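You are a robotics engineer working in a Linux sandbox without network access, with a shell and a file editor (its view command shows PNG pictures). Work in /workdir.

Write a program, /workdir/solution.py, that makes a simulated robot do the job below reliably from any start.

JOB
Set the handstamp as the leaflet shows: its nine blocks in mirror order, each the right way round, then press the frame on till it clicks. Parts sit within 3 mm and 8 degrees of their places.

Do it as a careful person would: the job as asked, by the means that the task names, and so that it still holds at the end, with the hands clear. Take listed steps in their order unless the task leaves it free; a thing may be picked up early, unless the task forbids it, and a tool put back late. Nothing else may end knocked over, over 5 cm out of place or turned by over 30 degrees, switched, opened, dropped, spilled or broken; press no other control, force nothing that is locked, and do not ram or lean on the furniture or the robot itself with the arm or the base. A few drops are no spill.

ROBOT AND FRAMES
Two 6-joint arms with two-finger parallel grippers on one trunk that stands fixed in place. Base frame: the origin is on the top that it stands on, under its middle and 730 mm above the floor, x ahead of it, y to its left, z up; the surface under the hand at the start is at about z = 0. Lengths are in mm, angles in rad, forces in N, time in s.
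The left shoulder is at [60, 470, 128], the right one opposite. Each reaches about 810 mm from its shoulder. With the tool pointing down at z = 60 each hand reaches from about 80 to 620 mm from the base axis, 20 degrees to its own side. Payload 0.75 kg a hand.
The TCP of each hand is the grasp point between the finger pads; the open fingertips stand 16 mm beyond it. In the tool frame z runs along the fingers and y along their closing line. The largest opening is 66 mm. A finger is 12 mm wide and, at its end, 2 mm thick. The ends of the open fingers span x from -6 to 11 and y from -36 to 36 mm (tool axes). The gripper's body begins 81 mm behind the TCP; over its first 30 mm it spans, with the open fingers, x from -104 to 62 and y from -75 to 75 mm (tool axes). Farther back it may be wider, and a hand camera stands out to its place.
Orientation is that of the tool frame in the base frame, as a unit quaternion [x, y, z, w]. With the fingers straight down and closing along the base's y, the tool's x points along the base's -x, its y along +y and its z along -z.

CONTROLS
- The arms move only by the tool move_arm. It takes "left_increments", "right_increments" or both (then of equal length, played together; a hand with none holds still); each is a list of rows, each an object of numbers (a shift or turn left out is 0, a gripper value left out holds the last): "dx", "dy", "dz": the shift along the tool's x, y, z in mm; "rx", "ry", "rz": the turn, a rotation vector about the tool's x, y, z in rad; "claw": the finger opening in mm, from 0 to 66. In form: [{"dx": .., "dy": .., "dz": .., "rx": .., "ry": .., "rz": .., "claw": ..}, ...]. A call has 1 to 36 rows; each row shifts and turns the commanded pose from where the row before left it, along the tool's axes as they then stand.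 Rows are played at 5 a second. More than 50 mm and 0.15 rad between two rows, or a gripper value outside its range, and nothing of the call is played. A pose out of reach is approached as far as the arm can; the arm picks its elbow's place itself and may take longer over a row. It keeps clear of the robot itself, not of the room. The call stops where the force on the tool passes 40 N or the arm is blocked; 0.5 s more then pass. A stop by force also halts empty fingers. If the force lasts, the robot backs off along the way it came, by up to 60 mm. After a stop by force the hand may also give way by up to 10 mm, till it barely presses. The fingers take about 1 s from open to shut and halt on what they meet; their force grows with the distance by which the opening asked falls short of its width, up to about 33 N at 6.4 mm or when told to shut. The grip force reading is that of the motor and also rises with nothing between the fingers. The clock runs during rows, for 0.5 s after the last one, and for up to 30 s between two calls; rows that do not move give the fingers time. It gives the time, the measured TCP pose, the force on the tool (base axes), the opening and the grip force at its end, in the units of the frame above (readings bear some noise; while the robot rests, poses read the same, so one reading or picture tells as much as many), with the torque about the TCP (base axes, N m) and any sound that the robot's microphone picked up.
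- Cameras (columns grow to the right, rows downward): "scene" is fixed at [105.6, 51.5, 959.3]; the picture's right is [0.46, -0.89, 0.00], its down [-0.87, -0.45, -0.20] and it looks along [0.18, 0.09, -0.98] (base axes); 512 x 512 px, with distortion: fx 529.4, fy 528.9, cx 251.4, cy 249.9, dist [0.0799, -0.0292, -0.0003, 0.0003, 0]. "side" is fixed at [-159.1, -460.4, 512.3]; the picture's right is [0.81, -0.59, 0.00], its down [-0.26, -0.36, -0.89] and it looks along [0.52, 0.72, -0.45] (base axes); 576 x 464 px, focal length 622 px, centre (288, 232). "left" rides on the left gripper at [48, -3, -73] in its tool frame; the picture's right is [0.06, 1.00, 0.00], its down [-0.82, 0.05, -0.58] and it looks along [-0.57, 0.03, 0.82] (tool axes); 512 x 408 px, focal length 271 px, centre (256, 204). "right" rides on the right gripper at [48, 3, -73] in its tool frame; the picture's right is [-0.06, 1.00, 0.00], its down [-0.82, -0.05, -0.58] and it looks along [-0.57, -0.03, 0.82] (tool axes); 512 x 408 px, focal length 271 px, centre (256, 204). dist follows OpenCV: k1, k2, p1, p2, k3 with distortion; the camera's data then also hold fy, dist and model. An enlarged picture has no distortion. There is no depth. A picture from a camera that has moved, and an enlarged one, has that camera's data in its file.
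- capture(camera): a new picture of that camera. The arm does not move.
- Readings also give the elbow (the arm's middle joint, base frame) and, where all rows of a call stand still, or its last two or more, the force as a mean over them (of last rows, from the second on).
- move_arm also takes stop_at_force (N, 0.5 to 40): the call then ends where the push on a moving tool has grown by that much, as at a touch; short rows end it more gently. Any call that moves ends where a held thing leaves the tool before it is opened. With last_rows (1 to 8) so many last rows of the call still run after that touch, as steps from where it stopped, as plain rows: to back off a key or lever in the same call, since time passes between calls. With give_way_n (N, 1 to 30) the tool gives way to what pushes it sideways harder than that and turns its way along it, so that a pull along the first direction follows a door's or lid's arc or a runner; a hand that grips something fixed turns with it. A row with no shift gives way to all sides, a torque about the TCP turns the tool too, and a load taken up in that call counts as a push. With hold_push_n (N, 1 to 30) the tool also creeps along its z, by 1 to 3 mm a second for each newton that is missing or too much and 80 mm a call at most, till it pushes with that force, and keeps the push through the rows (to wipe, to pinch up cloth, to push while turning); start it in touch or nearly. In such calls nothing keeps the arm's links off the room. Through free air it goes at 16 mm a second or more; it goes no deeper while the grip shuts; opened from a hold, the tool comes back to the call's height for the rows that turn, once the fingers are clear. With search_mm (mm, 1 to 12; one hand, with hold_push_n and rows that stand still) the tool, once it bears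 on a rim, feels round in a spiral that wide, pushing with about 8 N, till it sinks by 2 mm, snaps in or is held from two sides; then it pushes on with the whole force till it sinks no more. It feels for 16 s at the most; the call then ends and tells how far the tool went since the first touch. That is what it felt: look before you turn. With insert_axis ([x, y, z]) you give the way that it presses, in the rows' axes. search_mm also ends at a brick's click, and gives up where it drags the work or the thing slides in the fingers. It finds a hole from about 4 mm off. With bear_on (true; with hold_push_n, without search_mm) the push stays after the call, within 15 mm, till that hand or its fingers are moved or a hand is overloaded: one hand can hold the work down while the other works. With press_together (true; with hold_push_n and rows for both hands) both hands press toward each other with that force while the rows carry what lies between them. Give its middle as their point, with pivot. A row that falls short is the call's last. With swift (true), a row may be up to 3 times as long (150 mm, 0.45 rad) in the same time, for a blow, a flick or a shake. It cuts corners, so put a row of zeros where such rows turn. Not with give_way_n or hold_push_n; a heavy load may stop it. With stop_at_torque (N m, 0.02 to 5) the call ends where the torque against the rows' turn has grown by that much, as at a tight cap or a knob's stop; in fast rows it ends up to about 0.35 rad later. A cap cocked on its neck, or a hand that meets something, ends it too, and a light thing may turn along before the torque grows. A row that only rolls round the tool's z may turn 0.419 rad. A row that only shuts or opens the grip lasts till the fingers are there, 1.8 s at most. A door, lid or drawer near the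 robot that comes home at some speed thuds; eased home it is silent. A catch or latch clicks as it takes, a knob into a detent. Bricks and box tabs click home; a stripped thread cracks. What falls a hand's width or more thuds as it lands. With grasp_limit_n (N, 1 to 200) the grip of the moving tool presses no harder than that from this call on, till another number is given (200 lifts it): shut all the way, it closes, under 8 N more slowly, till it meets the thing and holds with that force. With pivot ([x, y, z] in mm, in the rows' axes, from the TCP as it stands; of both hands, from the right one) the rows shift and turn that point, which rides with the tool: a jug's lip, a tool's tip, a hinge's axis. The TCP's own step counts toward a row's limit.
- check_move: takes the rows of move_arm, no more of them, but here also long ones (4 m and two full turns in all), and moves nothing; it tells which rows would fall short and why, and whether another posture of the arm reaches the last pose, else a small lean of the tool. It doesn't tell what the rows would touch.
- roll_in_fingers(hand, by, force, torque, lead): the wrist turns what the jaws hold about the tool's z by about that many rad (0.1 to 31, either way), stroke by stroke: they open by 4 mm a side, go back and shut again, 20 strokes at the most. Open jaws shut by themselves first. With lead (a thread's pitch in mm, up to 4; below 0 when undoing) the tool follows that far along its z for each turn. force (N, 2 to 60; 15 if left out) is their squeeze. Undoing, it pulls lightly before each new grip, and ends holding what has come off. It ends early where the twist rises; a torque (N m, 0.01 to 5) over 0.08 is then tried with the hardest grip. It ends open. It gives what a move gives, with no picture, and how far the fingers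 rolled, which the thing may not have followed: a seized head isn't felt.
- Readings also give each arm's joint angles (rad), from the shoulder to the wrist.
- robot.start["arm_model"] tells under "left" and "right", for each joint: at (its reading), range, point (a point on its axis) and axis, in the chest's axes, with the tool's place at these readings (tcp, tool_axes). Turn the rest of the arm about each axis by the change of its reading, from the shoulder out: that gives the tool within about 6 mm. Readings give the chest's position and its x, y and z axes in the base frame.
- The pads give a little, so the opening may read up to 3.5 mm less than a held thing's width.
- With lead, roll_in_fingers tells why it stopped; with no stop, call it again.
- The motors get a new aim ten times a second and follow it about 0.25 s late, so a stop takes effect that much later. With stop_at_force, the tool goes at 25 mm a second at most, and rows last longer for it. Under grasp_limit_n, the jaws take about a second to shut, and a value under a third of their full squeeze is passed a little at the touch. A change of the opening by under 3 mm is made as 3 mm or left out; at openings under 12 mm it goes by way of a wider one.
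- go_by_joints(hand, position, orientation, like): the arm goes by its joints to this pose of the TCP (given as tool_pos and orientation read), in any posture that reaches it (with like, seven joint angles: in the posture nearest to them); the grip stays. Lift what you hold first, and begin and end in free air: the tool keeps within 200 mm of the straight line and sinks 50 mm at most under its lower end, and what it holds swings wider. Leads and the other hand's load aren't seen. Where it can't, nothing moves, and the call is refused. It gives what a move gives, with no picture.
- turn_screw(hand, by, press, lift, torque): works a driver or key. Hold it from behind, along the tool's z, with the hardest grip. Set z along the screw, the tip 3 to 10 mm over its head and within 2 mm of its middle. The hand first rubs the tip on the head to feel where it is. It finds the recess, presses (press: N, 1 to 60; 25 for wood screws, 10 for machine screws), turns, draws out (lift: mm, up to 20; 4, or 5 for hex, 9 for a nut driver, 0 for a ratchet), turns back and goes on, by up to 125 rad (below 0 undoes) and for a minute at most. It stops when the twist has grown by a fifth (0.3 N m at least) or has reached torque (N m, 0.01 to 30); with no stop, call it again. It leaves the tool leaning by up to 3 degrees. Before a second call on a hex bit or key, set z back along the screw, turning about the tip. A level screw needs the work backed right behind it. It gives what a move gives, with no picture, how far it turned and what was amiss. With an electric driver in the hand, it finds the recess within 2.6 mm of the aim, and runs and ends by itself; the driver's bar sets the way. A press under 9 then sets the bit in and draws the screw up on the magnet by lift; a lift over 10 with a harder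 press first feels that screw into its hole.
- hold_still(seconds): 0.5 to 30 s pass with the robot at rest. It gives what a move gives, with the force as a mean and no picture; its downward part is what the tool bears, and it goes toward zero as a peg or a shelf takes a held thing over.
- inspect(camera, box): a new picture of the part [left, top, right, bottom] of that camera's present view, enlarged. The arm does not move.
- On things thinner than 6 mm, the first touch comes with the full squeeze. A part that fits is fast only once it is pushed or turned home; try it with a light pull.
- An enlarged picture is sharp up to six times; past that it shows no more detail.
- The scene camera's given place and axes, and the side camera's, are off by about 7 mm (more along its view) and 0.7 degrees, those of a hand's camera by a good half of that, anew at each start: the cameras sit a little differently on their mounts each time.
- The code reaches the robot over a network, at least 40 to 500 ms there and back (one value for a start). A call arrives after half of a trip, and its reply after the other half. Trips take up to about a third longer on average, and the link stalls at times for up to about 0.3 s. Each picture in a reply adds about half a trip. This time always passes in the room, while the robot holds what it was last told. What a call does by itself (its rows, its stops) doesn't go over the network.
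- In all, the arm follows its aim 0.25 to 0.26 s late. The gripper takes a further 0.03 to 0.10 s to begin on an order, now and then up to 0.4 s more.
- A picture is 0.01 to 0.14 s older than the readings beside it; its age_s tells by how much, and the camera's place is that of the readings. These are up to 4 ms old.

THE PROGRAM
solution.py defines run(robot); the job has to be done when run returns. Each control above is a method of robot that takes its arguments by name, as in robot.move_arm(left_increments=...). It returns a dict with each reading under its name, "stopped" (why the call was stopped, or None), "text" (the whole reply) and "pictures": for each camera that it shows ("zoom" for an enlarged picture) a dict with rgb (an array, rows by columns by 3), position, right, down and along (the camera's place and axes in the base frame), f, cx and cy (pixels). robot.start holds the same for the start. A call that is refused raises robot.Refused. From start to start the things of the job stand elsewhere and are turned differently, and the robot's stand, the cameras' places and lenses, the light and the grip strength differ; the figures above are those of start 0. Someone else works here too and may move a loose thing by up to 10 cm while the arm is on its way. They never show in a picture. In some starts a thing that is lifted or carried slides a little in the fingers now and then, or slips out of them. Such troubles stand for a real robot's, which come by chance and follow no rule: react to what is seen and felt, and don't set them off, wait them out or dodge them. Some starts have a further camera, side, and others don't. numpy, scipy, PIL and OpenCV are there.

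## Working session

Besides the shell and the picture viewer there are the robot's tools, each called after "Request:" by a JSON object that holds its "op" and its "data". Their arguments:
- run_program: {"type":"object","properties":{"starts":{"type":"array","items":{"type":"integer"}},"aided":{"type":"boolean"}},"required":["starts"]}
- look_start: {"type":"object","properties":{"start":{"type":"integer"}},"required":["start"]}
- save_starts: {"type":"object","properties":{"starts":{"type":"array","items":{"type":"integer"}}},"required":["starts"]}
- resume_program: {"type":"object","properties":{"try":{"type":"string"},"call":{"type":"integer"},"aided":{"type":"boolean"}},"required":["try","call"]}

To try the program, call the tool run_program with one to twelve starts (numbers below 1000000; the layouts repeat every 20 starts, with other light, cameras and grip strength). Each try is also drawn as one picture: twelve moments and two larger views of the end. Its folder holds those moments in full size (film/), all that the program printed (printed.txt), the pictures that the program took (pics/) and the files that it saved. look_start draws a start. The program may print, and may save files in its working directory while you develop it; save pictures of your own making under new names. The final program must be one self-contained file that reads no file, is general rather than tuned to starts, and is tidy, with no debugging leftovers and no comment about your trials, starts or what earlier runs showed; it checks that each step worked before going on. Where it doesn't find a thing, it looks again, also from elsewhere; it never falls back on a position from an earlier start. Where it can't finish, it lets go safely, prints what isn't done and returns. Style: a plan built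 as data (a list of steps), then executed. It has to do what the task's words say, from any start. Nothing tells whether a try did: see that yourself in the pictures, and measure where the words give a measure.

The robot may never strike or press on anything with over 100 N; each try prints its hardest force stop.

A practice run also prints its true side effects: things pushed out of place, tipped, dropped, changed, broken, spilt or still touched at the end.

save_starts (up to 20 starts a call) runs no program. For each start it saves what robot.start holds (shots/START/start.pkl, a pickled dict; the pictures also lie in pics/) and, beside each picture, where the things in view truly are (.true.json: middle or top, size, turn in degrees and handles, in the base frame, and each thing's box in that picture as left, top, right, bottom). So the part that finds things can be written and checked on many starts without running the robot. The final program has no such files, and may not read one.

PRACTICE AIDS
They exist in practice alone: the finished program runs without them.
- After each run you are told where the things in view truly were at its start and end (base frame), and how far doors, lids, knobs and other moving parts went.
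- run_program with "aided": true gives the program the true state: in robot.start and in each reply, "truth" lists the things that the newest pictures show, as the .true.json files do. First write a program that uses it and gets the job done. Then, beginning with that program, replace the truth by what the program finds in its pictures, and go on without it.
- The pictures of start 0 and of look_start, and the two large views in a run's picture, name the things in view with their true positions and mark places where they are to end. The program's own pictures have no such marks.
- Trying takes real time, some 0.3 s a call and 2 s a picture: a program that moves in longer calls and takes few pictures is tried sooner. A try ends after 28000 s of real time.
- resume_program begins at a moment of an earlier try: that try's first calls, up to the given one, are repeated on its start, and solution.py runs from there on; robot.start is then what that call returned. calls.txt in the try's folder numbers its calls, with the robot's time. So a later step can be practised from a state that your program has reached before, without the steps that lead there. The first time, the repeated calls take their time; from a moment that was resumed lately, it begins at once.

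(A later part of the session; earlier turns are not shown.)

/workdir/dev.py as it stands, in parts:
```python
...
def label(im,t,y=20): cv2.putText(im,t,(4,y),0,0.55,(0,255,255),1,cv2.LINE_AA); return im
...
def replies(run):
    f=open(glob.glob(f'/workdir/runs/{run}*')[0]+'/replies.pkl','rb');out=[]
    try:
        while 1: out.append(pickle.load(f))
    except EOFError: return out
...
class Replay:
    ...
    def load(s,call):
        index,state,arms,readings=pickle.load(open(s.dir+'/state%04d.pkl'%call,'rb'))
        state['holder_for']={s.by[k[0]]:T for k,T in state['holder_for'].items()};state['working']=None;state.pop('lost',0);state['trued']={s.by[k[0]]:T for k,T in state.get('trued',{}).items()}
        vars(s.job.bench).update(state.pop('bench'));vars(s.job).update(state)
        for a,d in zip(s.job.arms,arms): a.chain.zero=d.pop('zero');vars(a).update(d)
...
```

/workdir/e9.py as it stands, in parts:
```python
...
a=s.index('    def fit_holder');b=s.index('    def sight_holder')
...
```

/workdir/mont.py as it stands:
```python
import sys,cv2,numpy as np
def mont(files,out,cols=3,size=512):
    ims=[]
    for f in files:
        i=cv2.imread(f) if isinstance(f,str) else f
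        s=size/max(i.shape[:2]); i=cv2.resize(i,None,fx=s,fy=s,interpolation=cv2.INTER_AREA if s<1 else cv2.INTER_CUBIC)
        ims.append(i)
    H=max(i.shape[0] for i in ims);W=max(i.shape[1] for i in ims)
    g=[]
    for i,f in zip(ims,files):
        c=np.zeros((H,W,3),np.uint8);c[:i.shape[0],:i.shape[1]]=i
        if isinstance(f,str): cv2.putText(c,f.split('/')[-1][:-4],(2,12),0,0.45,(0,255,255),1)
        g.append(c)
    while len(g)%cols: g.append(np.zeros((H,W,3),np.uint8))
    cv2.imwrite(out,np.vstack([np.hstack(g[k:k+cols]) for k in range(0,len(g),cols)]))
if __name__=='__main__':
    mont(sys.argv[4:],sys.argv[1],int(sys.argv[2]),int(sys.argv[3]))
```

Request:
{"op": "run_program", "data": {"starts": [604,6011,5010,24,39,44,64,79]}}

```text
start 604: the program ran to its end; ended at 1289 s after 734 calls; force stops 0; side effects: none; picture: runs/035_start604/film.png
truly, at the start (base frame, mm): letter m block middle [319.0, 187.0, 23.0], turned -174.0 degrees; letter i block middle [224.0, -130.0, 23.0], turned 134.0 degrees; letter n block middle [149.0, -149.0, 23.0], turned -159.0 degrees; letter t block middle [176.0, 189.0, 23.0], turned -123.0 degrees; figure four block middle [260.0, -202.0, 23.0], turned 62.0 degrees; figure seven block middle [150.0, 116.0, 23.0], turned -69.0 degrees; figure two block middle [267.0, 221.0, 23.0], turned 89.0 degrees; figure three block middle [210.0, 109.0, 23.0], turned -26.0 degrees; figure eight block middle [155.0, -215.0, 23.0], turned -87.0 degrees; retaining frame middle [302.0, 24.0, 15.0], turned -68.0 degrees; letter k block middle [220.0, -270.0, 23.0], turned -96.0 degrees; type board middle [230.0, -10.0, 27.0], turned -90.0 degrees; handstamp leaflet middle [514.0, -96.0, 133.0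], turned -93.0 degrees; type holder middle [170.0, -10.0, 40.0], turned -90.0 degrees; figure six block middle [155.0, -270.0, 23.0], turned -83.0 degrees; letter a block middle [155.0, 250.0, 23.0], turned -76.0 degrees
truly, at the end (base frame, mm): letter m block middle [170.0, -76.0, 64.0], turned -90.0 degrees; letter i block middle [170.0, -60.0, 64.0], turned 90.0 degrees; letter n block middle [170.0, -45.0, 64.0], turned 90.0 degrees; letter t block middle [170.0, -30.0, 64.0], turned -90.0 degrees; figure four block middle [170.0, -8.0, 64.0], turned -90.0 degrees; figure seven block middle [171.0, 8.0, 64.0], turned -90.0 degrees; figure two block middle [171.0, 23.0, 64.0], turned -90.0 degrees; figure three block middle [170.0, 38.0, 64.0], turned -90.0 degrees; figure eight block middle [170.0, 54.0, 64.0], turned -90.0 degrees; retaining frame middle [170.0, -11.0, 66.0], turned -90.0 degrees; letter k block middle [220.0, -270.0, 23.0], turned -96.0 degrees; figure six block middle [155.0, -270.0, 23.0], turned -83.0 degrees; letter a block middle [155.0, 250.0, 23.0], turned -76.0 degrees; tasting tray middle [245.0, 835.0, 14.0], turned -90.0 degrees
set block N: the part does not line up with its place
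set block 4: the part does not line up with its place
The stamp is set and its frame has clicked on.

start 6011: the program ran to its end; ended at 856 s after 478 calls; force stops 0; side effects: none; picture: runs/035_start6011/film.png
truly, at the start (base frame, mm): letter m block middle [300.0, 143.0, 23.0], turned 73.0 degrees; letter i block middle [333.0, -118.0, 23.0], turned -143.0 degrees; letter n block middle [220.0, -128.0, 23.0], turned -95.0 degrees; letter t block middle [205.0, 195.0, 23.0], turned -99.0 degrees; figure four block middle [270.0, -215.0, 23.0], turned -79.0 degrees; figure seven block middle [220.0, 108.0, 23.0], turned -27.0 degrees; figure two block middle [294.0, 317.0, 23.0], turned 37.0 degrees; figure three block middle [256.0, 105.0, 23.0], turned 37.0 degrees; figure eight block middle [230.0, -225.0, 23.0], turned -117.0 degrees; retaining frame middle [381.0, 9.0, 15.0], turned -102.0 degrees; type holder middle [220.0, -10.0, 40.0], turned -90.0 degrees; type board middle [280.0, -10.0, 27.0], turned -90.0 degrees; letter k block middle [270.0, -270.0, 23.0], turned -96.0 degrees; figure six block middle [205.0, -270.0, 23.0], turned -83.0 degrees; letter a block middle [205.0, 250.0, 23.0], turned -76.0 degrees; handstamp leaflet middle [560.0, 71.0, 133.0], turned -95.0 degrees
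truly, at the end (base frame, mm): letter m block middle [219.0, -75.0, 64.0], turned -90.0 degrees; letter i block middle [219.0, -59.0, 64.0], turned 90.0 degrees; letter n block middle [219.0, -44.0, 64.0], turned 90.0 degrees; letter t block middle [220.0, -29.0, 64.0], turned -90.0 degrees; figure four block middle [219.0, -6.0, 64.0], turned -90.0 degrees; figure seven block middle [220.0, 9.0, 64.0], turned -90.0 degrees; figure two block middle [220.0, 24.0, 64.0], turned -90.0 degrees; figure three block middle [220.0, 39.0, 64.0], turned -90.0 degrees; figure eight block middle [220.0, 55.0, 64.0], turned 89.0 degrees; retaining frame middle [220.0, -10.0, 66.0], turned -90.0 degrees; letter k block middle [270.0, -270.0, 23.0], turned -96.0 degrees; letter a block middle [205.0, 250.0, 23.0], turned -76.0 degrees; figure six block middle [205.0, -270.0, 23.0], turned -83.0 degrees
The stamp is set and its frame has clicked on.

start 5010: the program ran to its end; ended at 914 s after 552 calls; force stops 0; side effects: none; picture: runs/035_start5010/film.png
truly, at the start (base frame, mm): letter m block middle [330.0, 157.0, 23.0], turned 169.0 degrees; letter i block middle [266.0, -97.0, 23.0], turned -114.0 degrees; letter n block middle [205.0, -210.0, 23.0], turned -102.0 degrees; letter t block middle [222.0, 139.0, 23.0], turned 91.0 degrees; figure four block middle [307.0, -239.0, 23.0], turned 146.0 degrees; figure seven block middle [205.0, 90.0, 23.0], turned -84.0 degrees; figure two block middle [262.0, 255.0, 23.0], turned 35.0 degrees; figure three block middle [259.0, 102.0, 23.0], turned -132.0 degrees; figure eight block middle [204.0, -288.0, 23.0], turned -131.0 degrees; retaining frame middle [358.0, 3.0, 15.0], turned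 -114.0 degrees; type holder middle [220.0, -60.0, 40.0], turned -90.0 degrees; type board middle [280.0, -60.0, 27.0], turned -90.0 degrees; letter k block middle [270.0, -320.0, 23.0], turned -96.0 degrees; figure six block middle [205.0, -320.0, 23.0], turned -83.0 degrees; letter a block middle [205.0, 200.0, 23.0], turned -76.0 degrees; handstamp leaflet middle [567.0, -158.0, 133.0], turned -90.0 degrees
truly, at the end (base frame, mm): letter m block middle [220.0, -123.0, 64.0], turned -90.0 degrees; letter i block middle [220.0, -109.0, 64.0], turned 90.0 degrees; letter n block middle [220.0, -93.0, 64.0], turned 90.0 degrees; letter t block middle [221.0, -78.0, 64.0], turned -90.0 degrees; figure four block middle [220.0, -55.0, 64.0], turned -90.0 degrees; figure seven block middle [221.0, -40.0, 64.0], turned -90.0 degrees; figure two block middle [221.0, -25.0, 64.0], turned -90.0 degrees; figure three block middle [220.0, -9.0, 64.0], turned -90.0 degrees; figure eight block middle [221.0, 6.0, 64.0], turned 90.0 degrees; retaining frame middle [220.0, -59.0, 66.0], turned -90.0 degrees; letter k block middle [270.0, -320.0, 23.0], turned -96.0 degrees; figure six block middle [205.0, -320.0, 23.0], turned -83.0 degrees; letter a block middle [205.0, 200.0, 23.0], turned -76.0 degrees; tasting tray middle [295.0, 785.0, 14.0], turned -90.0 degrees; handstamp leaflet middle [567.0, -158.0, 133.0], turned -90.0 degrees
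get the hands ready: the left arm takes no new aim
set block M: the part is not held as it should be
The stamp is set and its frame has clicked on.

start 24: the program ran to its end; ended at 945 s after 658 calls; force stops 0; side effects: none; picture: runs/035_start24/film.png
truly, at the start (base frame, mm): letter m block middle [319.0, 187.0, 23.0], turned -174.0 degrees; letter i block middle [224.0, -130.0, 23.0], turned 134.0 degrees; letter n block middle [149.0, -149.0, 23.0], turned -159.0 degrees; letter t block middle [176.0, 189.0, 23.0], turned -123.0 degrees; figure four block middle [260.0, -202.0, 23.0], turned 62.0 degrees; figure seven block middle [150.0, 116.0, 23.0], turned -69.0 degrees; figure two block middle [267.0, 221.0, 23.0], turned 89.0 degrees; figure three block middle [210.0, 109.0, 23.0], turned -26.0 degrees; figure eight block middle [155.0, -215.0, 23.0], turned -87.0 degrees; retaining frame middle [302.0, 24.0, 15.0], turned -68.0 degrees; type board middle [230.0, -10.0, 27.0], turned -90.0 degrees; type holder middle [170.0, -10.0, 40.0], turned -90.0 degrees; letter k block middle [220.0, -270.0, 23.0], turned -96.0 degrees; handstamp leaflet middle [514.0, -96.0, 133.0], turned -93.0 degrees; letter a block middle [155.0, 250.0, 23.0], turned -76.0 degrees; figure six block middle [155.0, -270.0, 23.0], turned -83.0 degrees
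truly, at the end (base frame, mm): letter m block middle [170.0, -75.0, 64.0], turned -90.0 degrees; letter i block middle [170.0, -61.0, 64.0], turned 90.0 degrees; letter n block middle [170.0, -45.0, 64.0], turned 90.0 degrees; letter t block middle [170.0, -30.0, 64.0], turned -90.0 degrees; figure four block middle [170.0, -7.0, 64.0], turned -90.0 degrees; figure seven block middle [170.0, 8.0, 64.0], turned -90.0 degrees; figure two block middle [170.0, 23.0, 64.0], turned -90.0 degrees; figure three block middle [170.0, 38.0, 64.0], turned -90.0 degrees; figure eight block middle [170.0, 53.0, 64.0], turned -90.0 degrees; retaining frame middle [170.0, -11.0, 66.0], turned -90.0 degrees; letter k block middle [220.0, -270.0, 23.0], turned -96.0 degrees; figure six block middle [155.0, -270.0, 23.0], turned -83.0 degrees; letter a block middle [155.0, 250.0, 23.0], turned -76.0 degrees; tasting tray middle [245.0, 835.0, 14.0], turned -90.0 degrees
set block 4: the part does not line up with its place
The stamp is set and its frame has clicked on.

start 39: the program ran to its end; ended at 1042 s after 577 calls; force stops 0; side effects: none; picture: runs/035_start39/film.png
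truly, at the start (base frame, mm): letter m block middle [281.0, 163.0, 23.0], turned -162.0 degrees; letter i block middle [207.0, -132.0, 23.0], turned 106.0 degrees; letter n block middle [155.0, -160.0, 23.0], turned -102.0 degrees; letter t block middle [155.0, 195.0, 23.0], turned -99.0 degrees; figure four block middle [222.0, -191.0, 23.0], turned 20.0 degrees; figure seven block middle [155.0, 140.0, 23.0], turned -84.0 degrees; figure two block middle [240.0, 311.0, 23.0], turned -66.0 degrees; figure three block middle [220.0, 140.0, 23.0], turned -8.0 degrees; figure eight block middle [169.0, -212.0, 23.0], turned -113.0 degrees; retaining frame middle [260.0, -10.0, 15.0], turned -90.0 degrees; handstamp leaflet middle [516.0, 99.0, 133.0], turned -94.0 degrees; letter k block middle [220.0, -270.0, 23.0], turned -96.0 degrees; figure six block middle [155.0, -270.0, 23.0], turned -83.0 degrees; type board middle [230.0, -10.0, 27.0], turned -90.0 degrees; type holder middle [170.0, -10.0, 40.0], turned -90.0 degrees; letter a block middle [155.0, 250.0, 23.0], turned -76.0 degrees
truly, at the end (base frame, mm): letter m block middle [170.0, -73.0, 64.0], turned -90.0 degrees; letter i block middle [170.0, -58.0, 64.0], turned 90.0 degrees; letter n block middle [170.0, -43.0, 64.0], turned 90.0 degrees; letter t block middle [170.0, -28.0, 64.0], turned -90.0 degrees; figure four block middle [170.0, -5.0, 64.0], turned -90.0 degrees; figure seven block middle [170.0, 10.0, 64.0], turned -90.0 degrees; figure two block middle [170.0, 25.0, 64.0], turned -90.0 degrees; figure three block middle [170.0, 41.0, 64.0], turned -90.0 degrees; figure eight block middle [170.0, 55.0, 64.0], turned 89.0 degrees; retaining frame middle [170.0, -9.0, 66.0], turned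 -90.0 degrees; letter k block middle [220.0, -270.0, 23.0], turned -96.0 degrees; figure six block middle [155.0, -270.0, 23.0], turned -83.0 degrees; letter a block middle [155.0, 250.0, 23.0], turned -76.0 degrees; tasting tray middle [245.0, 835.0, 14.0], turned -90.0 degrees; handstamp leaflet middle [516.0, 99.0, 133.0], turned -94.0 degrees
set block T: the part keeps sliding in the fingers
The stamp is set and its frame has clicked on.

start 44: the program ran to its end; ended at 805 s after 523 calls; force stops 0; side effects: none; picture: runs/035_start44/film.png
truly, at the start (base frame, mm): letter m block middle [319.0, 187.0, 23.0], turned -174.0 degrees; letter i block middle [224.0, -130.0, 23.0], turned 134.0 degrees; letter n block middle [149.0, -149.0, 23.0], turned -159.0 degrees; letter t block middle [176.0, 189.0, 23.0], turned -123.0 degrees; figure four block middle [260.0, -202.0, 23.0], turned 62.0 degrees; figure seven block middle [150.0, 116.0, 23.0], turned -69.0 degrees; figure two block middle [267.0, 221.0, 23.0], turned 89.0 degrees; figure three block middle [210.0, 109.0, 23.0], turned -26.0 degrees; figure eight block middle [155.0, -215.0, 23.0], turned -87.0 degrees; retaining frame middle [302.0, 24.0, 15.0], turned -68.0 degrees; handstamp leaflet middle [514.0, -96.0, 133.0], turned -93.0 degrees; type board middle [230.0, -10.0, 27.0], turned -90.0 degrees; type holder middle [170.0, -10.0, 40.0], turned -90.0 degrees; letter k block middle [220.0, -270.0, 23.0], turned -96.0 degrees; letter a block middle [155.0, 250.0, 23.0], turned -76.0 degrees; figure six block middle [155.0, -270.0, 23.0], turned -83.0 degrees
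truly, at the end (base frame, mm): letter m block middle [170.0, -75.0, 64.0], turned -90.0 degrees; letter i block middle [170.0, -60.0, 64.0], turned 90.0 degrees; letter n block middle [170.0, -45.0, 64.0], turned 90.0 degrees; letter t block middle [170.0, -30.0, 64.0], turned -90.0 degrees; figure four block middle [170.0, -7.0, 64.0], turned -90.0 degrees; figure seven block middle [170.0, 8.0, 64.0], turned -90.0 degrees; figure two block middle [170.0, 23.0, 64.0], turned -90.0 degrees; figure three block middle [170.0, 38.0, 64.0], turned -90.0 degrees; figure eight block middle [170.0, 53.0, 64.0], turned -90.0 degrees; retaining frame middle [170.0, -11.0, 66.0], turned -90.0 degrees; letter k block middle [220.0, -270.0, 23.0], turned -96.0 degrees; figure six block middle [155.0, -270.0, 23.0], turned -83.0 degrees; letter a block middle [155.0, 250.0, 23.0], turned -76.0 degrees
The stamp is set and its frame has clicked on.

start 64: the program ran to its end; ended at 963 s after 660 calls; force stops 0; side effects: none; picture: runs/035_start64/film.png
truly, at the start (base frame, mm): letter m block middle [319.0, 187.0, 23.0], turned -174.0 degrees; letter i block middle [224.0, -130.0, 23.0], turned 134.0 degrees; letter n block middle [149.0, -149.0, 23.0], turned -159.0 degrees; letter t block middle [176.0, 189.0, 23.0], turned -123.0 degrees; figure four block middle [260.0, -202.0, 23.0], turned 62.0 degrees; figure seven block middle [150.0, 116.0, 23.0], turned -69.0 degrees; figure two block middle [267.0, 221.0, 23.0], turned 89.0 degrees; figure three block middle [210.0, 109.0, 23.0], turned -26.0 degrees; figure eight block middle [155.0, -215.0, 23.0], turned -87.0 degrees; retaining frame middle [302.0, 24.0, 15.0], turned -68.0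 degrees; letter k block middle [220.0, -270.0, 23.0], turned -96.0 degrees; handstamp leaflet middle [514.0, -96.0, 133.0], turned -93.0 degrees; type board middle [230.0, -10.0, 27.0], turned -90.0 degrees; type holder middle [170.0, -10.0, 40.0], turned -90.0 degrees; figure six block middle [155.0, -270.0, 23.0], turned -83.0 degrees; letter a block middle [155.0, 250.0, 23.0], turned -76.0 degrees
truly, at the end (base frame, mm): letter m block middle [170.0, -76.0, 64.0], turned -90.0 degrees; letter i block middle [170.0, -61.0, 64.0], turned 90.0 degrees; letter n block middle [170.0, -45.0, 64.0], turned 90.0 degrees; letter t block middle [170.0, -30.0, 64.0], turned -90.0 degrees; figure four block middle [171.0, -8.0, 64.0], turned -90.0 degrees; figure seven block middle [171.0, 8.0, 64.0], turned -90.0 degrees; figure two block middle [171.0, 23.0, 64.0], turned -90.0 degrees; figure three block middle [171.0, 38.0, 64.0], turned -90.0 degrees; figure eight block middle [170.0, 54.0, 64.0], turned -90.0 degrees; retaining frame middle [170.0, -11.0, 66.0], turned -90.0 degrees; letter k block middle [220.0, -270.0, 23.0], turned -96.0 degrees; figure six block middle [155.0, -270.0, 23.0], turned -83.0 degrees; letter a block middle [155.0, 250.0, 23.0], turned -76.0 degrees
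set block 4: the part does not line up with its place
The stamp is set and its frame has clicked on.

start 79: the program ran to its end; ended at 738 s after 498 calls; force stops 0; side effects: none; picture: runs/035_start79/film.png
truly, at the start (base frame, mm): letter m block middle [281.0, 163.0, 23.0], turned -162.0 degrees; letter i block middle [207.0, -132.0, 23.0], turned 106.0 degrees; letter n block middle [155.0, -160.0, 23.0], turned -102.0 degrees; letter t block middle [155.0, 195.0, 23.0], turned -99.0 degrees; figure four block middle [222.0, -191.0, 23.0], turned 20.0 degrees; figure seven block middle [155.0, 140.0, 23.0], turned -84.0 degrees; figure two block middle [240.0, 311.0, 23.0], turned -66.0 degrees; figure three block middle [220.0, 140.0, 23.0], turned -8.0 degrees; figure eight block middle [169.0, -212.0, 23.0], turned -113.0 degrees; retaining frame middle [260.0, -10.0, 15.0], turned -90.0 degrees; handstamp leaflet middle [516.0, 99.0, 133.0], turned -94.0 degrees; letter k block middle [220.0, -270.0, 23.0], turned -96.0 degrees; type holder middle [170.0, -10.0, 40.0], turned -90.0 degrees; type board middle [230.0, -10.0, 27.0], turned -90.0 degrees; figure six block middle [155.0, -270.0, 23.0], turned -83.0 degrees; letter a block middle [155.0, 250.0, 23.0], turned -76.0 degrees
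truly, at the end (base frame, mm): letter m block middle [170.0, -74.0, 64.0], turned -90.0 degrees; letter i block middle [170.0, -59.0, 64.0], turned 90.0 degrees; letter n block middle [169.0, -44.0, 64.0], turned 90.0 degrees; letter t block middle [400.0, 465.0, 6.0], turned 125.0 degrees; figure four block middle [222.0, -191.0, 23.0], turned 20.0 degrees; figure seven block middle [155.0, 140.0, 23.0], turned -84.0 degrees; figure two block middle [240.0, 311.0, 23.0], turned -66.0 degrees; figure three block middle [220.0, 140.0, 23.0], turned -8.0 degrees; figure eight block middle [169.0, -212.0, 23.0], turned -113.0 degrees; retaining frame middle [260.0, -10.0, 15.0], turned -90.0 degrees; letter k block middle [220.0, -270.0, 23.0], turned -96.0 degrees; figure six block middle [155.0, -270.0, 23.0], turned -83.0 degrees; letter a block middle [156.0, 250.0, 23.0], turned -79.0 degrees; handstamp leaflet middle [516.0, 99.0, 133.0], turned -94.0 degrees; tasting tray middle [245.0, 835.0, 14.0], turned -90.0 degrees
set block T: the part sits badly in the fingers
set block T: the part sits badly in the fingers
set block T: block T is not found
set block T: the fallen block is not where it was
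set block T: block T is not found
Not done: set block T; set block 4; set block 7; set block 2; set block 3; set block 8; check the row; lay the frame on; press the frame till it clicks; check the stamp with the hands clear
```

```bash
cd /workdir && awk '/> set_block T/{p=1} p' runs/035_start79/log.txt | cut -c1-230 | head -150
```

```text
 281.9 c176 > set_block T
 281.9 c176   plan_block T left [ 13.6  -22.92   0.  ] True clear 17.8 
 281.9 c176 > pick l T 22.8 20
 299.8 c181   sight_block T l 25 d [ 0.   -9.23  1.62  1.23] tip [-35.06   9.92 110.06   0.57 -22.35  -1.22] ht_block:0.86/0.97/153
 302.9 c183   sight_block T l 10 d [-0.75  1.47 -1.09  0.13] tip [  0.23  -0.58  46.09   0.2  -23.36  -0.08] ht_block:0.94/1.00/166
 307.0 c185   approach miss [ 0.36 -0.29  0.31 -0.19 -0.06 -0.04] 
 307.0 c186   sight_block T l 8 d [-0.16  0.13  0.22  0.  ] tip [  0.02   0.43  31.7   -0.01 -23.39  -0.05] ht_block:0.94/0.98/166
 310.1 c187   sink 17.8 [152.49 208.    40.37] F [1.7, -0.4, 3.2] 
 312.1 c188   grip 0 20 (13.8, 17.2) 
 314.5 c190   gauge l held [ -1.25  -0.06  13.81  -0.27 -23.02  -0.34] measure:0.99/0.98/113
 314.5 c190 > seat_block l T
 320.6 c193 SETBACK sight_pocket block T has moved in the fingers t_pocket:0.69/0.69/40
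 322.7 c196   gauge l True held [ -8.57   0.03  14.15  -0.31 -57.62  -0.45] measure:0.85/0.89/55
 322.7 c196 SETBACK seat_block the part sits badly in the fingers 
 322.7 c196 > let_go
 322.7 c196 SETBACK free_spot there is no room to put a block down 
 322.7 c196 > put_down l
 330.9 c200 SETBACK gauge the part is not held as it should be measure:0.57/0.64/46 measure:0.56/0.68/48
 338.6 c203   approach miss [ 0.59 -0.65  1.49 -0.24 -0.09 -0.11] 
 340.2 c204   sink 3 [161.78 221.52  45.63] F [2.0, 1.2, 3.0] 
 341.9 c205   sink 3 [162.85 220.73  42.12] F [-0.4, 0.6, 1.6] 
 343.5 c206   sink 3 [162.73 220.53  39.87] F [-1.1, -0.5, 4.7] 
 345.1 c207   sink 3 [163.33 219.45  39.79] F [-1.2, -1.0, 11.8] 
 346.7 c208   grip 23 (22.8, 0.1) 
 358.3 c211 > prepare
 358.3 c226   take_stock H [163.14  -2.88 -90.22] seated MIN | A[150, 254, -80] 2[234, 314, -65] 3[214, 145, -10] 7[149, 145, -85] 8[161, -203, 65] 4[213, -182, 20] 6[147, -260, -80] K[211, -260, -95] | F [252.09  -3.51 -90.28] nd
 358.3 c226 > true_arms
 358.3 c226 > set_block M
 358.3 c226 > set_block I
 358.3 c226 > set_block N
 358.3 c226 > set_block T
 358.3 c226 > find_fallen
 358.3 c233   find_fallen [158.41 212.74  10.     0.     0.    81.98] 
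 358.3 c233 > stand_up
 358.3 c233   plan_fallen left [1.5 0.  3.5 0.  0.  0. ] 
 358.3 c233   free_spot a fallen block [293.8  166.62 -90.22] 
 358.3 c233 > pick l a fallen block 24 20
 382.6 c236   sight_fallen l 25 d [3.29 9.57 3.08 0.15 0.01 0.21] tip [ -1.56  -9.09 106.51  -0.12  -0.12  -0.22] t_fallen:0.75/0.00/130
 386.0 c238   sight_fallen l 10 d [-0.6  -1.6  -2.06 -0.06  0.01 -0.05] tip [ 2.16  1.61 35.8   0.1   0.28  0.32] t_fallen:0.67/0.00/88
 390.2 c240   approach miss [ 0.15 -0.96  0.65  0.18 -0.05 -0.01] 
 390.2 c241   sight_fallen l 8 d [-0.22 -0.42 -0.27 -0.   -0.01  0.19] tip [ 0.85  0.11 22.42 -0.02 -0.18 -0.2 ] t_fallen:0.71/0.00/94
 393.3 c242   sink 18.3 [160.   222.92  30.47] F [-0.3, -0.9, 2.4] 
 395.1 c243   grip 0 20 (13.8, 19.5) 
 397.6 c244   gauge l held [1.5 0.  3.5 0.  0.  0. ] 
 397.6 c244 > put_down l
 409.6 c247   gauge l held [1.5 0.  3.5 0.  0.  0. ] 
 416.5 c250   approach miss [-0.58 -0.48  0.07 -0.08  0.03 -0.11] 
 418.1 c251   sink 3 [302.18 162.95  38.65] F [0.8, -1.0, 2.3] 
 419.7 c252   sink 3 [301.8  163.36  35.58] F [1.1, -1.2, 1.7] 
 421.4 c253   sink 3 [301.95 163.53  32.98] F [0.0, -1.0, 2.3] 
 423.0 c254   sink 3 [302.18 163.53  30.28] F [-0.5, -0.4, 7.7] 
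 424.6 c255   sink 3 [302.37 163.29  29.87] F [-0.4, 0.0, 12.1] 
 426.2 c256   grip 23 (22.8, 0.1) 
 428.7 c257 > pick l a fallen block 24 20
 433.9 c260   sight_fallen l 25 d [ 3.51 -0.32  8.52 -0.02  0.02  0.54] tip [ 55.43  -1.07 103.21   0.15  31.3   -0.45] t_fallen:0.80/0.00/122
 437.6 c262   sight_fallen l 10 d [-2.89  0.5  -1.05  0.02 -0.   -0.58] tip [ 3.36  0.47 30.81 -0.34 31.92  0.49] t_fallen:0.60/0.00/59
 441.7 c264   approach miss [-1.   -0.38 -1.33 -0.11  0.26  0.19] 
 441.7 c265   sight_fallen l 8 d [-0.12 -0.42 -1.42  0.   -0.   -0.55] tip [ 2.04 -0.64 22.77 -0.45 31.4   0.65] t_fallen:0.65/0.00/65
 444.9 c266   sink 19.4 [301.58 155.55  33.3 ] F [1.3, -1.1, 0.9] 
 446.7 c267   grip 0 20 (13.8, 19.1) 
 449.1 c268   gauge l held [ 1.5   0.    4.7   0.   31.51  0.  ] 
 449.1 c268 > put_down l
 456.6 c270   gauge l held [ 1.5   0.    4.7   0.   31.51  0.  ] 
 463.3 c273   approach miss [ 0.47  0.54 -1.34  0.06 -0.19 -0.07] 
 465.0 c274   sink 3 [302.52 177.95  49.15] F [0.4, -0.5, 1.8] 
 466.6 c275   sink 3 [302.07 178.    46.61] F [0.8, -1.0, 2.2] 
 468.2 c276   sink 3 [302.52 177.56  43.87] F [0.3, -0.1, 2.9] 
 469.8 c277   sink 3 [303.19 176.41  43.39] F [0.0, 2.1, 7.6] 
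 471.4 c278   grip 23 (22.8, 0.0) 
 482.2 c296   take_stock H [163.14  -2.88 -90.22] seated MIN | A[150, 254, -80] 2[234, 314, -65] 3[214, 145, -10] 7[149, 145, -85] T[299, 164, 90] 8[161, -203, 65] 4[213, -182, 20] 6[147, -260, -80] K[211, -260, -95] | F [252.1   
 482.2 c296   plan_block T left [ 13.6  -22.92   0.  ] True clear 29.4 
 482.2 c296 > pick l T 22.8 20
 496.3 c299   sight_block T l 25 d [ 5.63  7.64  3.68 -1.47] tip [-41.11  -5.19 105.71  -1.28 -21.5    1.59] ht_block:0.95/1.00/158
 499.3 c301   sight_block T l 10 d [-0.36 -1.13 -1.76  0.34] tip [ -0.5   -0.05  40.35   0.05 -22.86  -0.43] ht_block:0.98/1.00/173
 503.5 c303   approach miss [-1.07 -1.13 -0.84 -0.39  0.29  0.14] 
 503.5 c304   sight_block T l 8 d [-0.34 -0.13 -0.13  0.04] tip [ -1.38   1.    30.85   0.19 -22.85   0.05] ht_block:0.97/0.98/171
 507.6 c306   approach miss [-0.22 -0.21  0.16  0.04  0.31  0.37] 
 507.6 c307   sight_block T l 8 d [ 0.12 -0.07 -0.19  0.07] tip [ -0.29   0.45  31.95   0.34 -22.92   0.23] ht_block:0.98/0.98/173
 510.7 c308   sink 18.2 [302.6  165.95  42.08] F [0.7, -1.1, 2.6] 
 512.7 c309   grip 0 20 (13.8, 17.3) 
 515.1 c311   gauge l held [  0.13  -0.    13.11   0.32 -22.42  -0.54] measure:1.00/1.00/118
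 515.1 c311 > seat_block l T
 525.6 c314 SETBACK sight_pocket block T has moved in the fingers t_pocket:0.71/0.71/41
 527.7 c317   gauge l True held [ -7.56   0.05  14.32   0.26 -57.92  -0.77] measure:0.86/0.94/56
 527.7 c317 SETBACK seat_block the part sits badly in the fingers 
 527.7 c317 > let_go
 527.7 c317 SETBACK free_spot there is no room to put a block down 
 527.7 c317 > put_down l
 527.7 c317 SETBACK put_down a place is out of reach 
 535.5 c318 > prepare
 535.5 c333   take_stock H [163.14  -2.88 -90.22] seated MIN | A[150, 254, -80] 2[234, 314, -65] 3[214, 145, -10] 7[149, 145, -85] 8[161, -203, 65] 4[213, -182, 20] 6[147, -260, -80] K[211, -260, -95] | F [252.1   -3.47 -90.3 ] nd
 535.5 c333 > true_arms
 535.5 c333 > set_block M
 535.5 c333 > set_block I
 535.5 c333 > set_block N
 535.5 c333 > set_block T
 535.5 c333 > find_fallen
 535.5 c339   find_fallen None 
 535.5 c339 > search block T
 613.9 c392 SETBACK search block T is not found 
 613.9 c392 > let_go
 619.1 c393 > prepare
 619.1 c408   take_stock H [163.14  -2.88 -90.22] seated MIN | A[150, 254, -80] 2[234, 314, -65] 3[214, 145, -10] 7[149, 145, -85] 8[161, -203, 65] 4[213, -182, 20] 6[147, -260, -80] K[211, -260, -95] | F [252.1   -3.47 -90.31] nd
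 619.1 c408 > true_arms
 619.1 c408 > set_block M
 619.1 c408 > set_block I
 619.1 c408 > set_block N
 619.1 c408 > set_block T
 619.1 c408 > find_fallen
 619.1 c414   find_fallen [155.07  79.25  60.     0.     0.    -1.03] 
 619.1 c414 > stand_up
 619.1 c414   plan_fallen left [1.5 0.  3.5 0.  0.  0. ] 
 619.1 c414   free_spot a fallen block [293.8  166.62 -90.22] 
 619.1 c414 > pick l a fallen block 24 20
 638.2 c415 KEY heard thud
 638.2 c416   sight_fallen l 25 d [-7.25 -0.33 -7.84 -0.01  0.06  0.52] tip [ 9.03  0.48 66.58 -0.04  0.18 -0.52] t_fallen:0.66/0.00/87
 640.9 c418   sight_fallen l 10 d [-3.07 -0.18  8.27 -0.01 -0.11  1.63] tip [ 4.51 -0.72 23.72  0.14  0.35 -1.48] t_fallen:0.66/0.00/87
 645.0 c420   approach miss [-1.57 -0.14 -0.5   0.02 -0.1  -0.05] 
 645.0 c421 SETBACK sight_fallen the fallen block is not where it was 
 645.0 c421 > let_go
 654.0 c423 > prepare
 654.0 c438   take_stock H [163.14  -2.88 -90.22] seated MIN | A[150, 254, -80] 2[234, 314, -65] 3[214, 145, -10] 7[149, 145, -85] 8[161, -203, 65] 4[213, -182, 20] 6[147, -260, -80] K[211, -260, -95] | F [252.1   -3.46 -90.3 ] nd
 654.0 c438 > true_arms
 654.0 c438 > set_block M
 654.0 c438 > set_block I
 654.0 c438 > set_block N
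 654.0 c438 > set_block T
 654.0 c438 > find_fallen
 654.0 c444   find_fallen None 
 654.0 c444 > search block T
 732.9 c497 SETBACK search block T is not found 
 732.9 c497 > let_go
 738.1 c498 END real 1012
```

```bash
cd /workdir && head -12 runs/035_start5010/calls.txt | cut -c1-400; head -8 runs/035_start5010/log.txt | cut -c1-200; python3 - <<'EOF'
import pickle
f=open('/workdir/runs/035_start5010/replies.pkl','rb')
for i in range(3):
    n,kw,r=pickle.load(f)
    print(n,kw,{k:v for k,v in r.items() if k.startswith('left') or k=='clock'})
EOF
```

```text
1 1.1 s go_by_joints
2 6.7 s move_arm
3 8.7 s go_by_joints
4 13.1 s move_arm
5 13.3 s inspect
6 14.5 s go_by_joints
7 18.6 s move_arm
8 18.9 s inspect
9 19.3 s inspect
10 19.6 s inspect
11 20.6 s inspect
12 21.0 s inspect
   0.0 c0 > prepare
   6.7 c2 STOPPED move_arm stopped in row 22 (left hand): the arm was blocked; the commanded pose is now the measured one
   6.7 c2 SETBACK prepare the left arm takes no new aim 
   6.7 c2 > let_go
   6.7 c2 > prepare
  13.1 c5   find_fingers (True, array([ 49.43,  -6.24, -69.84])) _fingers:0.95/0.00/108
  18.6 c8   find_fingers (True, array([ 42.51,  -3.28, -65.65])) _fingers:1.00/0.00/107
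  18.6 c25   take_stock H [214.68 -71.95 -88.98] seated  | A[194, 187, -74] 2[250, 243, 36] M[320, 147, 171] 3[250, 90, -129] T[213, 127, 91] 7[197, 78, -84] I[262, -108, 66] 8[203, -301, 51] N[203, -
start {} {'clock': 0.0, 'left_tool_pos': [352.0, 45.4, 245.3], 'left_orientation': [0.0, 1.0, 0.003, -0.001], 'left_ft_force': [-0.4, 1.5, -0.4], 'left_ft_torque': [0.03, 0.04, -0.02], 'left_grip_width': 65.9, 'left_finger_force': 0.1, 'left_joint angles': [0.969, 0.833, 0.0, 0.18, 0.0, 2.135, 0.969], 'left_elbow': [208.1, 254.0, 285.9]}
go_by_joints {'hand': 'left', 'position': [352.0, 45.4, 245.3], 'orientation': [0.0, 0.9999950000374996, 0.002999985000112499, -0.0009999950000374998]} {'clock': 1.1, 'left_tool_pos': [352.0, 45.6, 241.9], 'left_orientation': [-0.001, 1.0, 0.007, -0.004], 'left_ft_force': [-1.1, 1.6, 1.0], 'left_ft_torque': [0.06, 0.05, -0.02], 'left_grip_width': 65.9, 'left_finger_force': 0.0, 'left_joint angles': [0.969, 0.833, 0.0, 0.19, -0.002, 2.135, 0.969], 'left_elbow': [208.1, 254.0, 285.9]}
move_arm {'left_increments': [{'dx': 0.6, 'dy': 2.7, 'dz': -11.2, 'rx': 0.021642082724729686, 'ry': -0.010995574287564275, 'rz': 0.0008726646259971648, 'claw': 36.0}, {'dx': 2.1, 'dy': 16.1, 'dz': -1.0, 'rx': 0.003839724354387525, 'ry': -0.0010471975511965976, 'rz': -0.0}, {'dx': 2.1, 'dy': 16.5, 'dz': 0.3, 'rx': 0.0005235987755982988, 'ry': -0.00034906585039886593, 'rz': -0.00017453292519943296}, {'dx': 2.4, 'dy': 17.7, 'dz': 0.3, 'rx': 0.0005235987755982988, 'ry': -0.00034906585039886593, 'rz': -0.00017453292519943296}, {'dx': 2.5, 'dy': 19.6, 'dz': 0.3, 'rx': 0.0006981317007977319, 'ry': -0.0006981317007977319, 'rz': -0.00017453292519943296}, {'dx': 2.9, 'dy': 21.8, 'dz': 0.3, 'rx': 0.0005235987755982988, 'ry': -0.0008726646259971648, 'rz': -0.0}, {'dx': 3.1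, 'dy': 23.9, 'dz': 0.3, 'rx': 0.00034906585039886593, 'ry': -0.0010471975511965976, 'rz': -0.0}, {'dx': 3.3, 'dy': 25.8, 'dz': 0.3, 'rx': 0.00034906585039886593, 'ry': -0.0013962634015954637, 'rz': -0.0}, {'dx': 3.6, 'dy': 27.5, 'dz': 0.3, 'rx': 0.00017453292519943296, 'ry': -0.0015707963267948964, 'rz': -0.0}, {'dx': 3.7, 'dy': 28.5, 'dz': 0.2, 'rx': -0.00017453292519943296, 'ry': -0.0020943951023931952, 'rz': 0.0}, {'dx': 2.6, 'dy': 30.4, 'dz': 0.2, 'rx': -0.008552113334772215, 'ry': -0.008028514559173916, 'rz': -0.0}, {'dx': 3.8, 'dy': 28.6, 'dz': 0.4, 'rx': -0.0012217304763960308, 'ry': -0.0019198621771937625, 'rz': 0.00017453292519943296}, {'dx': 3.6, 'dy': 27.4, 'dz': 0.3, 'rx': -0.0017453292519943296, 'ry': -0.0017453292519943296, 'rz': 0.00017453292519943296}, {'dx': 6.1, 'dy': 27.0, 'dz': 0.3, 'rx': -0.00767944870877505, 'ry': 0.010995574287564275, 'rz': 0.0}, {'dx': 3.2, 'dy': 23.6, 'dz': 0.5, 'rx': -0.0013962634015954637, 'ry': -0.0010471975511965976, 'rz': 0.00017453292519943296}, {'dx': 3.0, 'dy': 21.4, 'dz': 0.4, 'rx': -0.0013962634015954637, 'ry': -0.0008726646259971648, 'rz': 0.0}, {'dx': 2.7, 'dy': 19.3, 'dz': 0.3, 'rx': -0.0013962634015954637, 'ry': -0.0006981317007977319, 'rz': 0.00017453292519943296}, {'dx': 2.4, 'dy': 17.4, 'dz': 0.3, 'rx': -0.0013962634015954637, 'ry': -0.0005235987755982988, 'rz': 0.0}, {'dx': 2.2, 'dy': 16.1, 'dz': 0.2, 'rx': -0.0013962634015954637, 'ry': -0.00034906585039886593, 'rz': 0.0}, {'dx': 2.0, 'dy': 13.4, 'dz': 0.3, 'rx': 0.008552113334772215, 'ry': -0.00034906585039886593, 'rz': 0.0005235987755982988}, {'dx': 0.0, 'dy': 0.0, 'dz': -0.0, 'rx': 0.0, 'ry': -0.0, 'rz': 0.0}, {'dx': 0.0, 'dy': 0.1, 'dz': -0.0, 'rx': -0.004886921905584123, 'ry': -0.0, 'rz': -0.0012217304763960308}]} {'clock': 6.7, 'left_tool_pos': [435.3, 128.2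, 266.2], 'left_orientation': [-0.002, 1.0, -0.016, 0.011], 'left_ft_force': [-2.7, 1.4, -1.3], 'left_ft_torque': [0.09, 0.05, 0.02], 'left_grip_width': 35.8, 'left_finger_force': 0.0, 'left_joint angles': [0.735, 0.866, 0.0, 0.024, 0.012, 2.215, 0.747], 'left_elbow': [258.0, 291.2, 276.9], "left joints allow a turn about the tool's z of": [0.0, 0.0]}
```

```bash
cd /workdir && python3 - <<'EOF'
from dev import *
ims=[label(cv2.imread('runs/035_start79/f%04d.jpg'%c),str(c)) for c in (190,193,194,196,199,200,311,314,317) if os.path.exists('runs/035_start79/f%04d.jpg'%c)]
mont(ims,'v/a.png',3,500)
EOF
sed -n '188,200p;309,319p' runs/035_start79/calls.txt
```

```text
188 312.1 s move_arm
189 314.5 s move_arm
190 314.7 s inspect
191 317.4 s move_arm
192 320.6 s move_arm
193 320.8 s inspect
194 322.7 s move_arm
195 322.8 s inspect
196 323.4 s inspect
197 330.9 s move_arm
198 331.0 s inspect
199 331.2 s inspect
200 331.7 s inspect
309 512.7 s move_arm
310 515.1 s move_arm
311 515.2 s inspect
312 518.2 s move_arm
313 525.6 s move_arm
314 525.8 s inspect
315 527.7 s move_arm
316 527.8 s inspect
317 528.3 s inspect
318 535.5 s move_arm
319 535.6 s inspect
```

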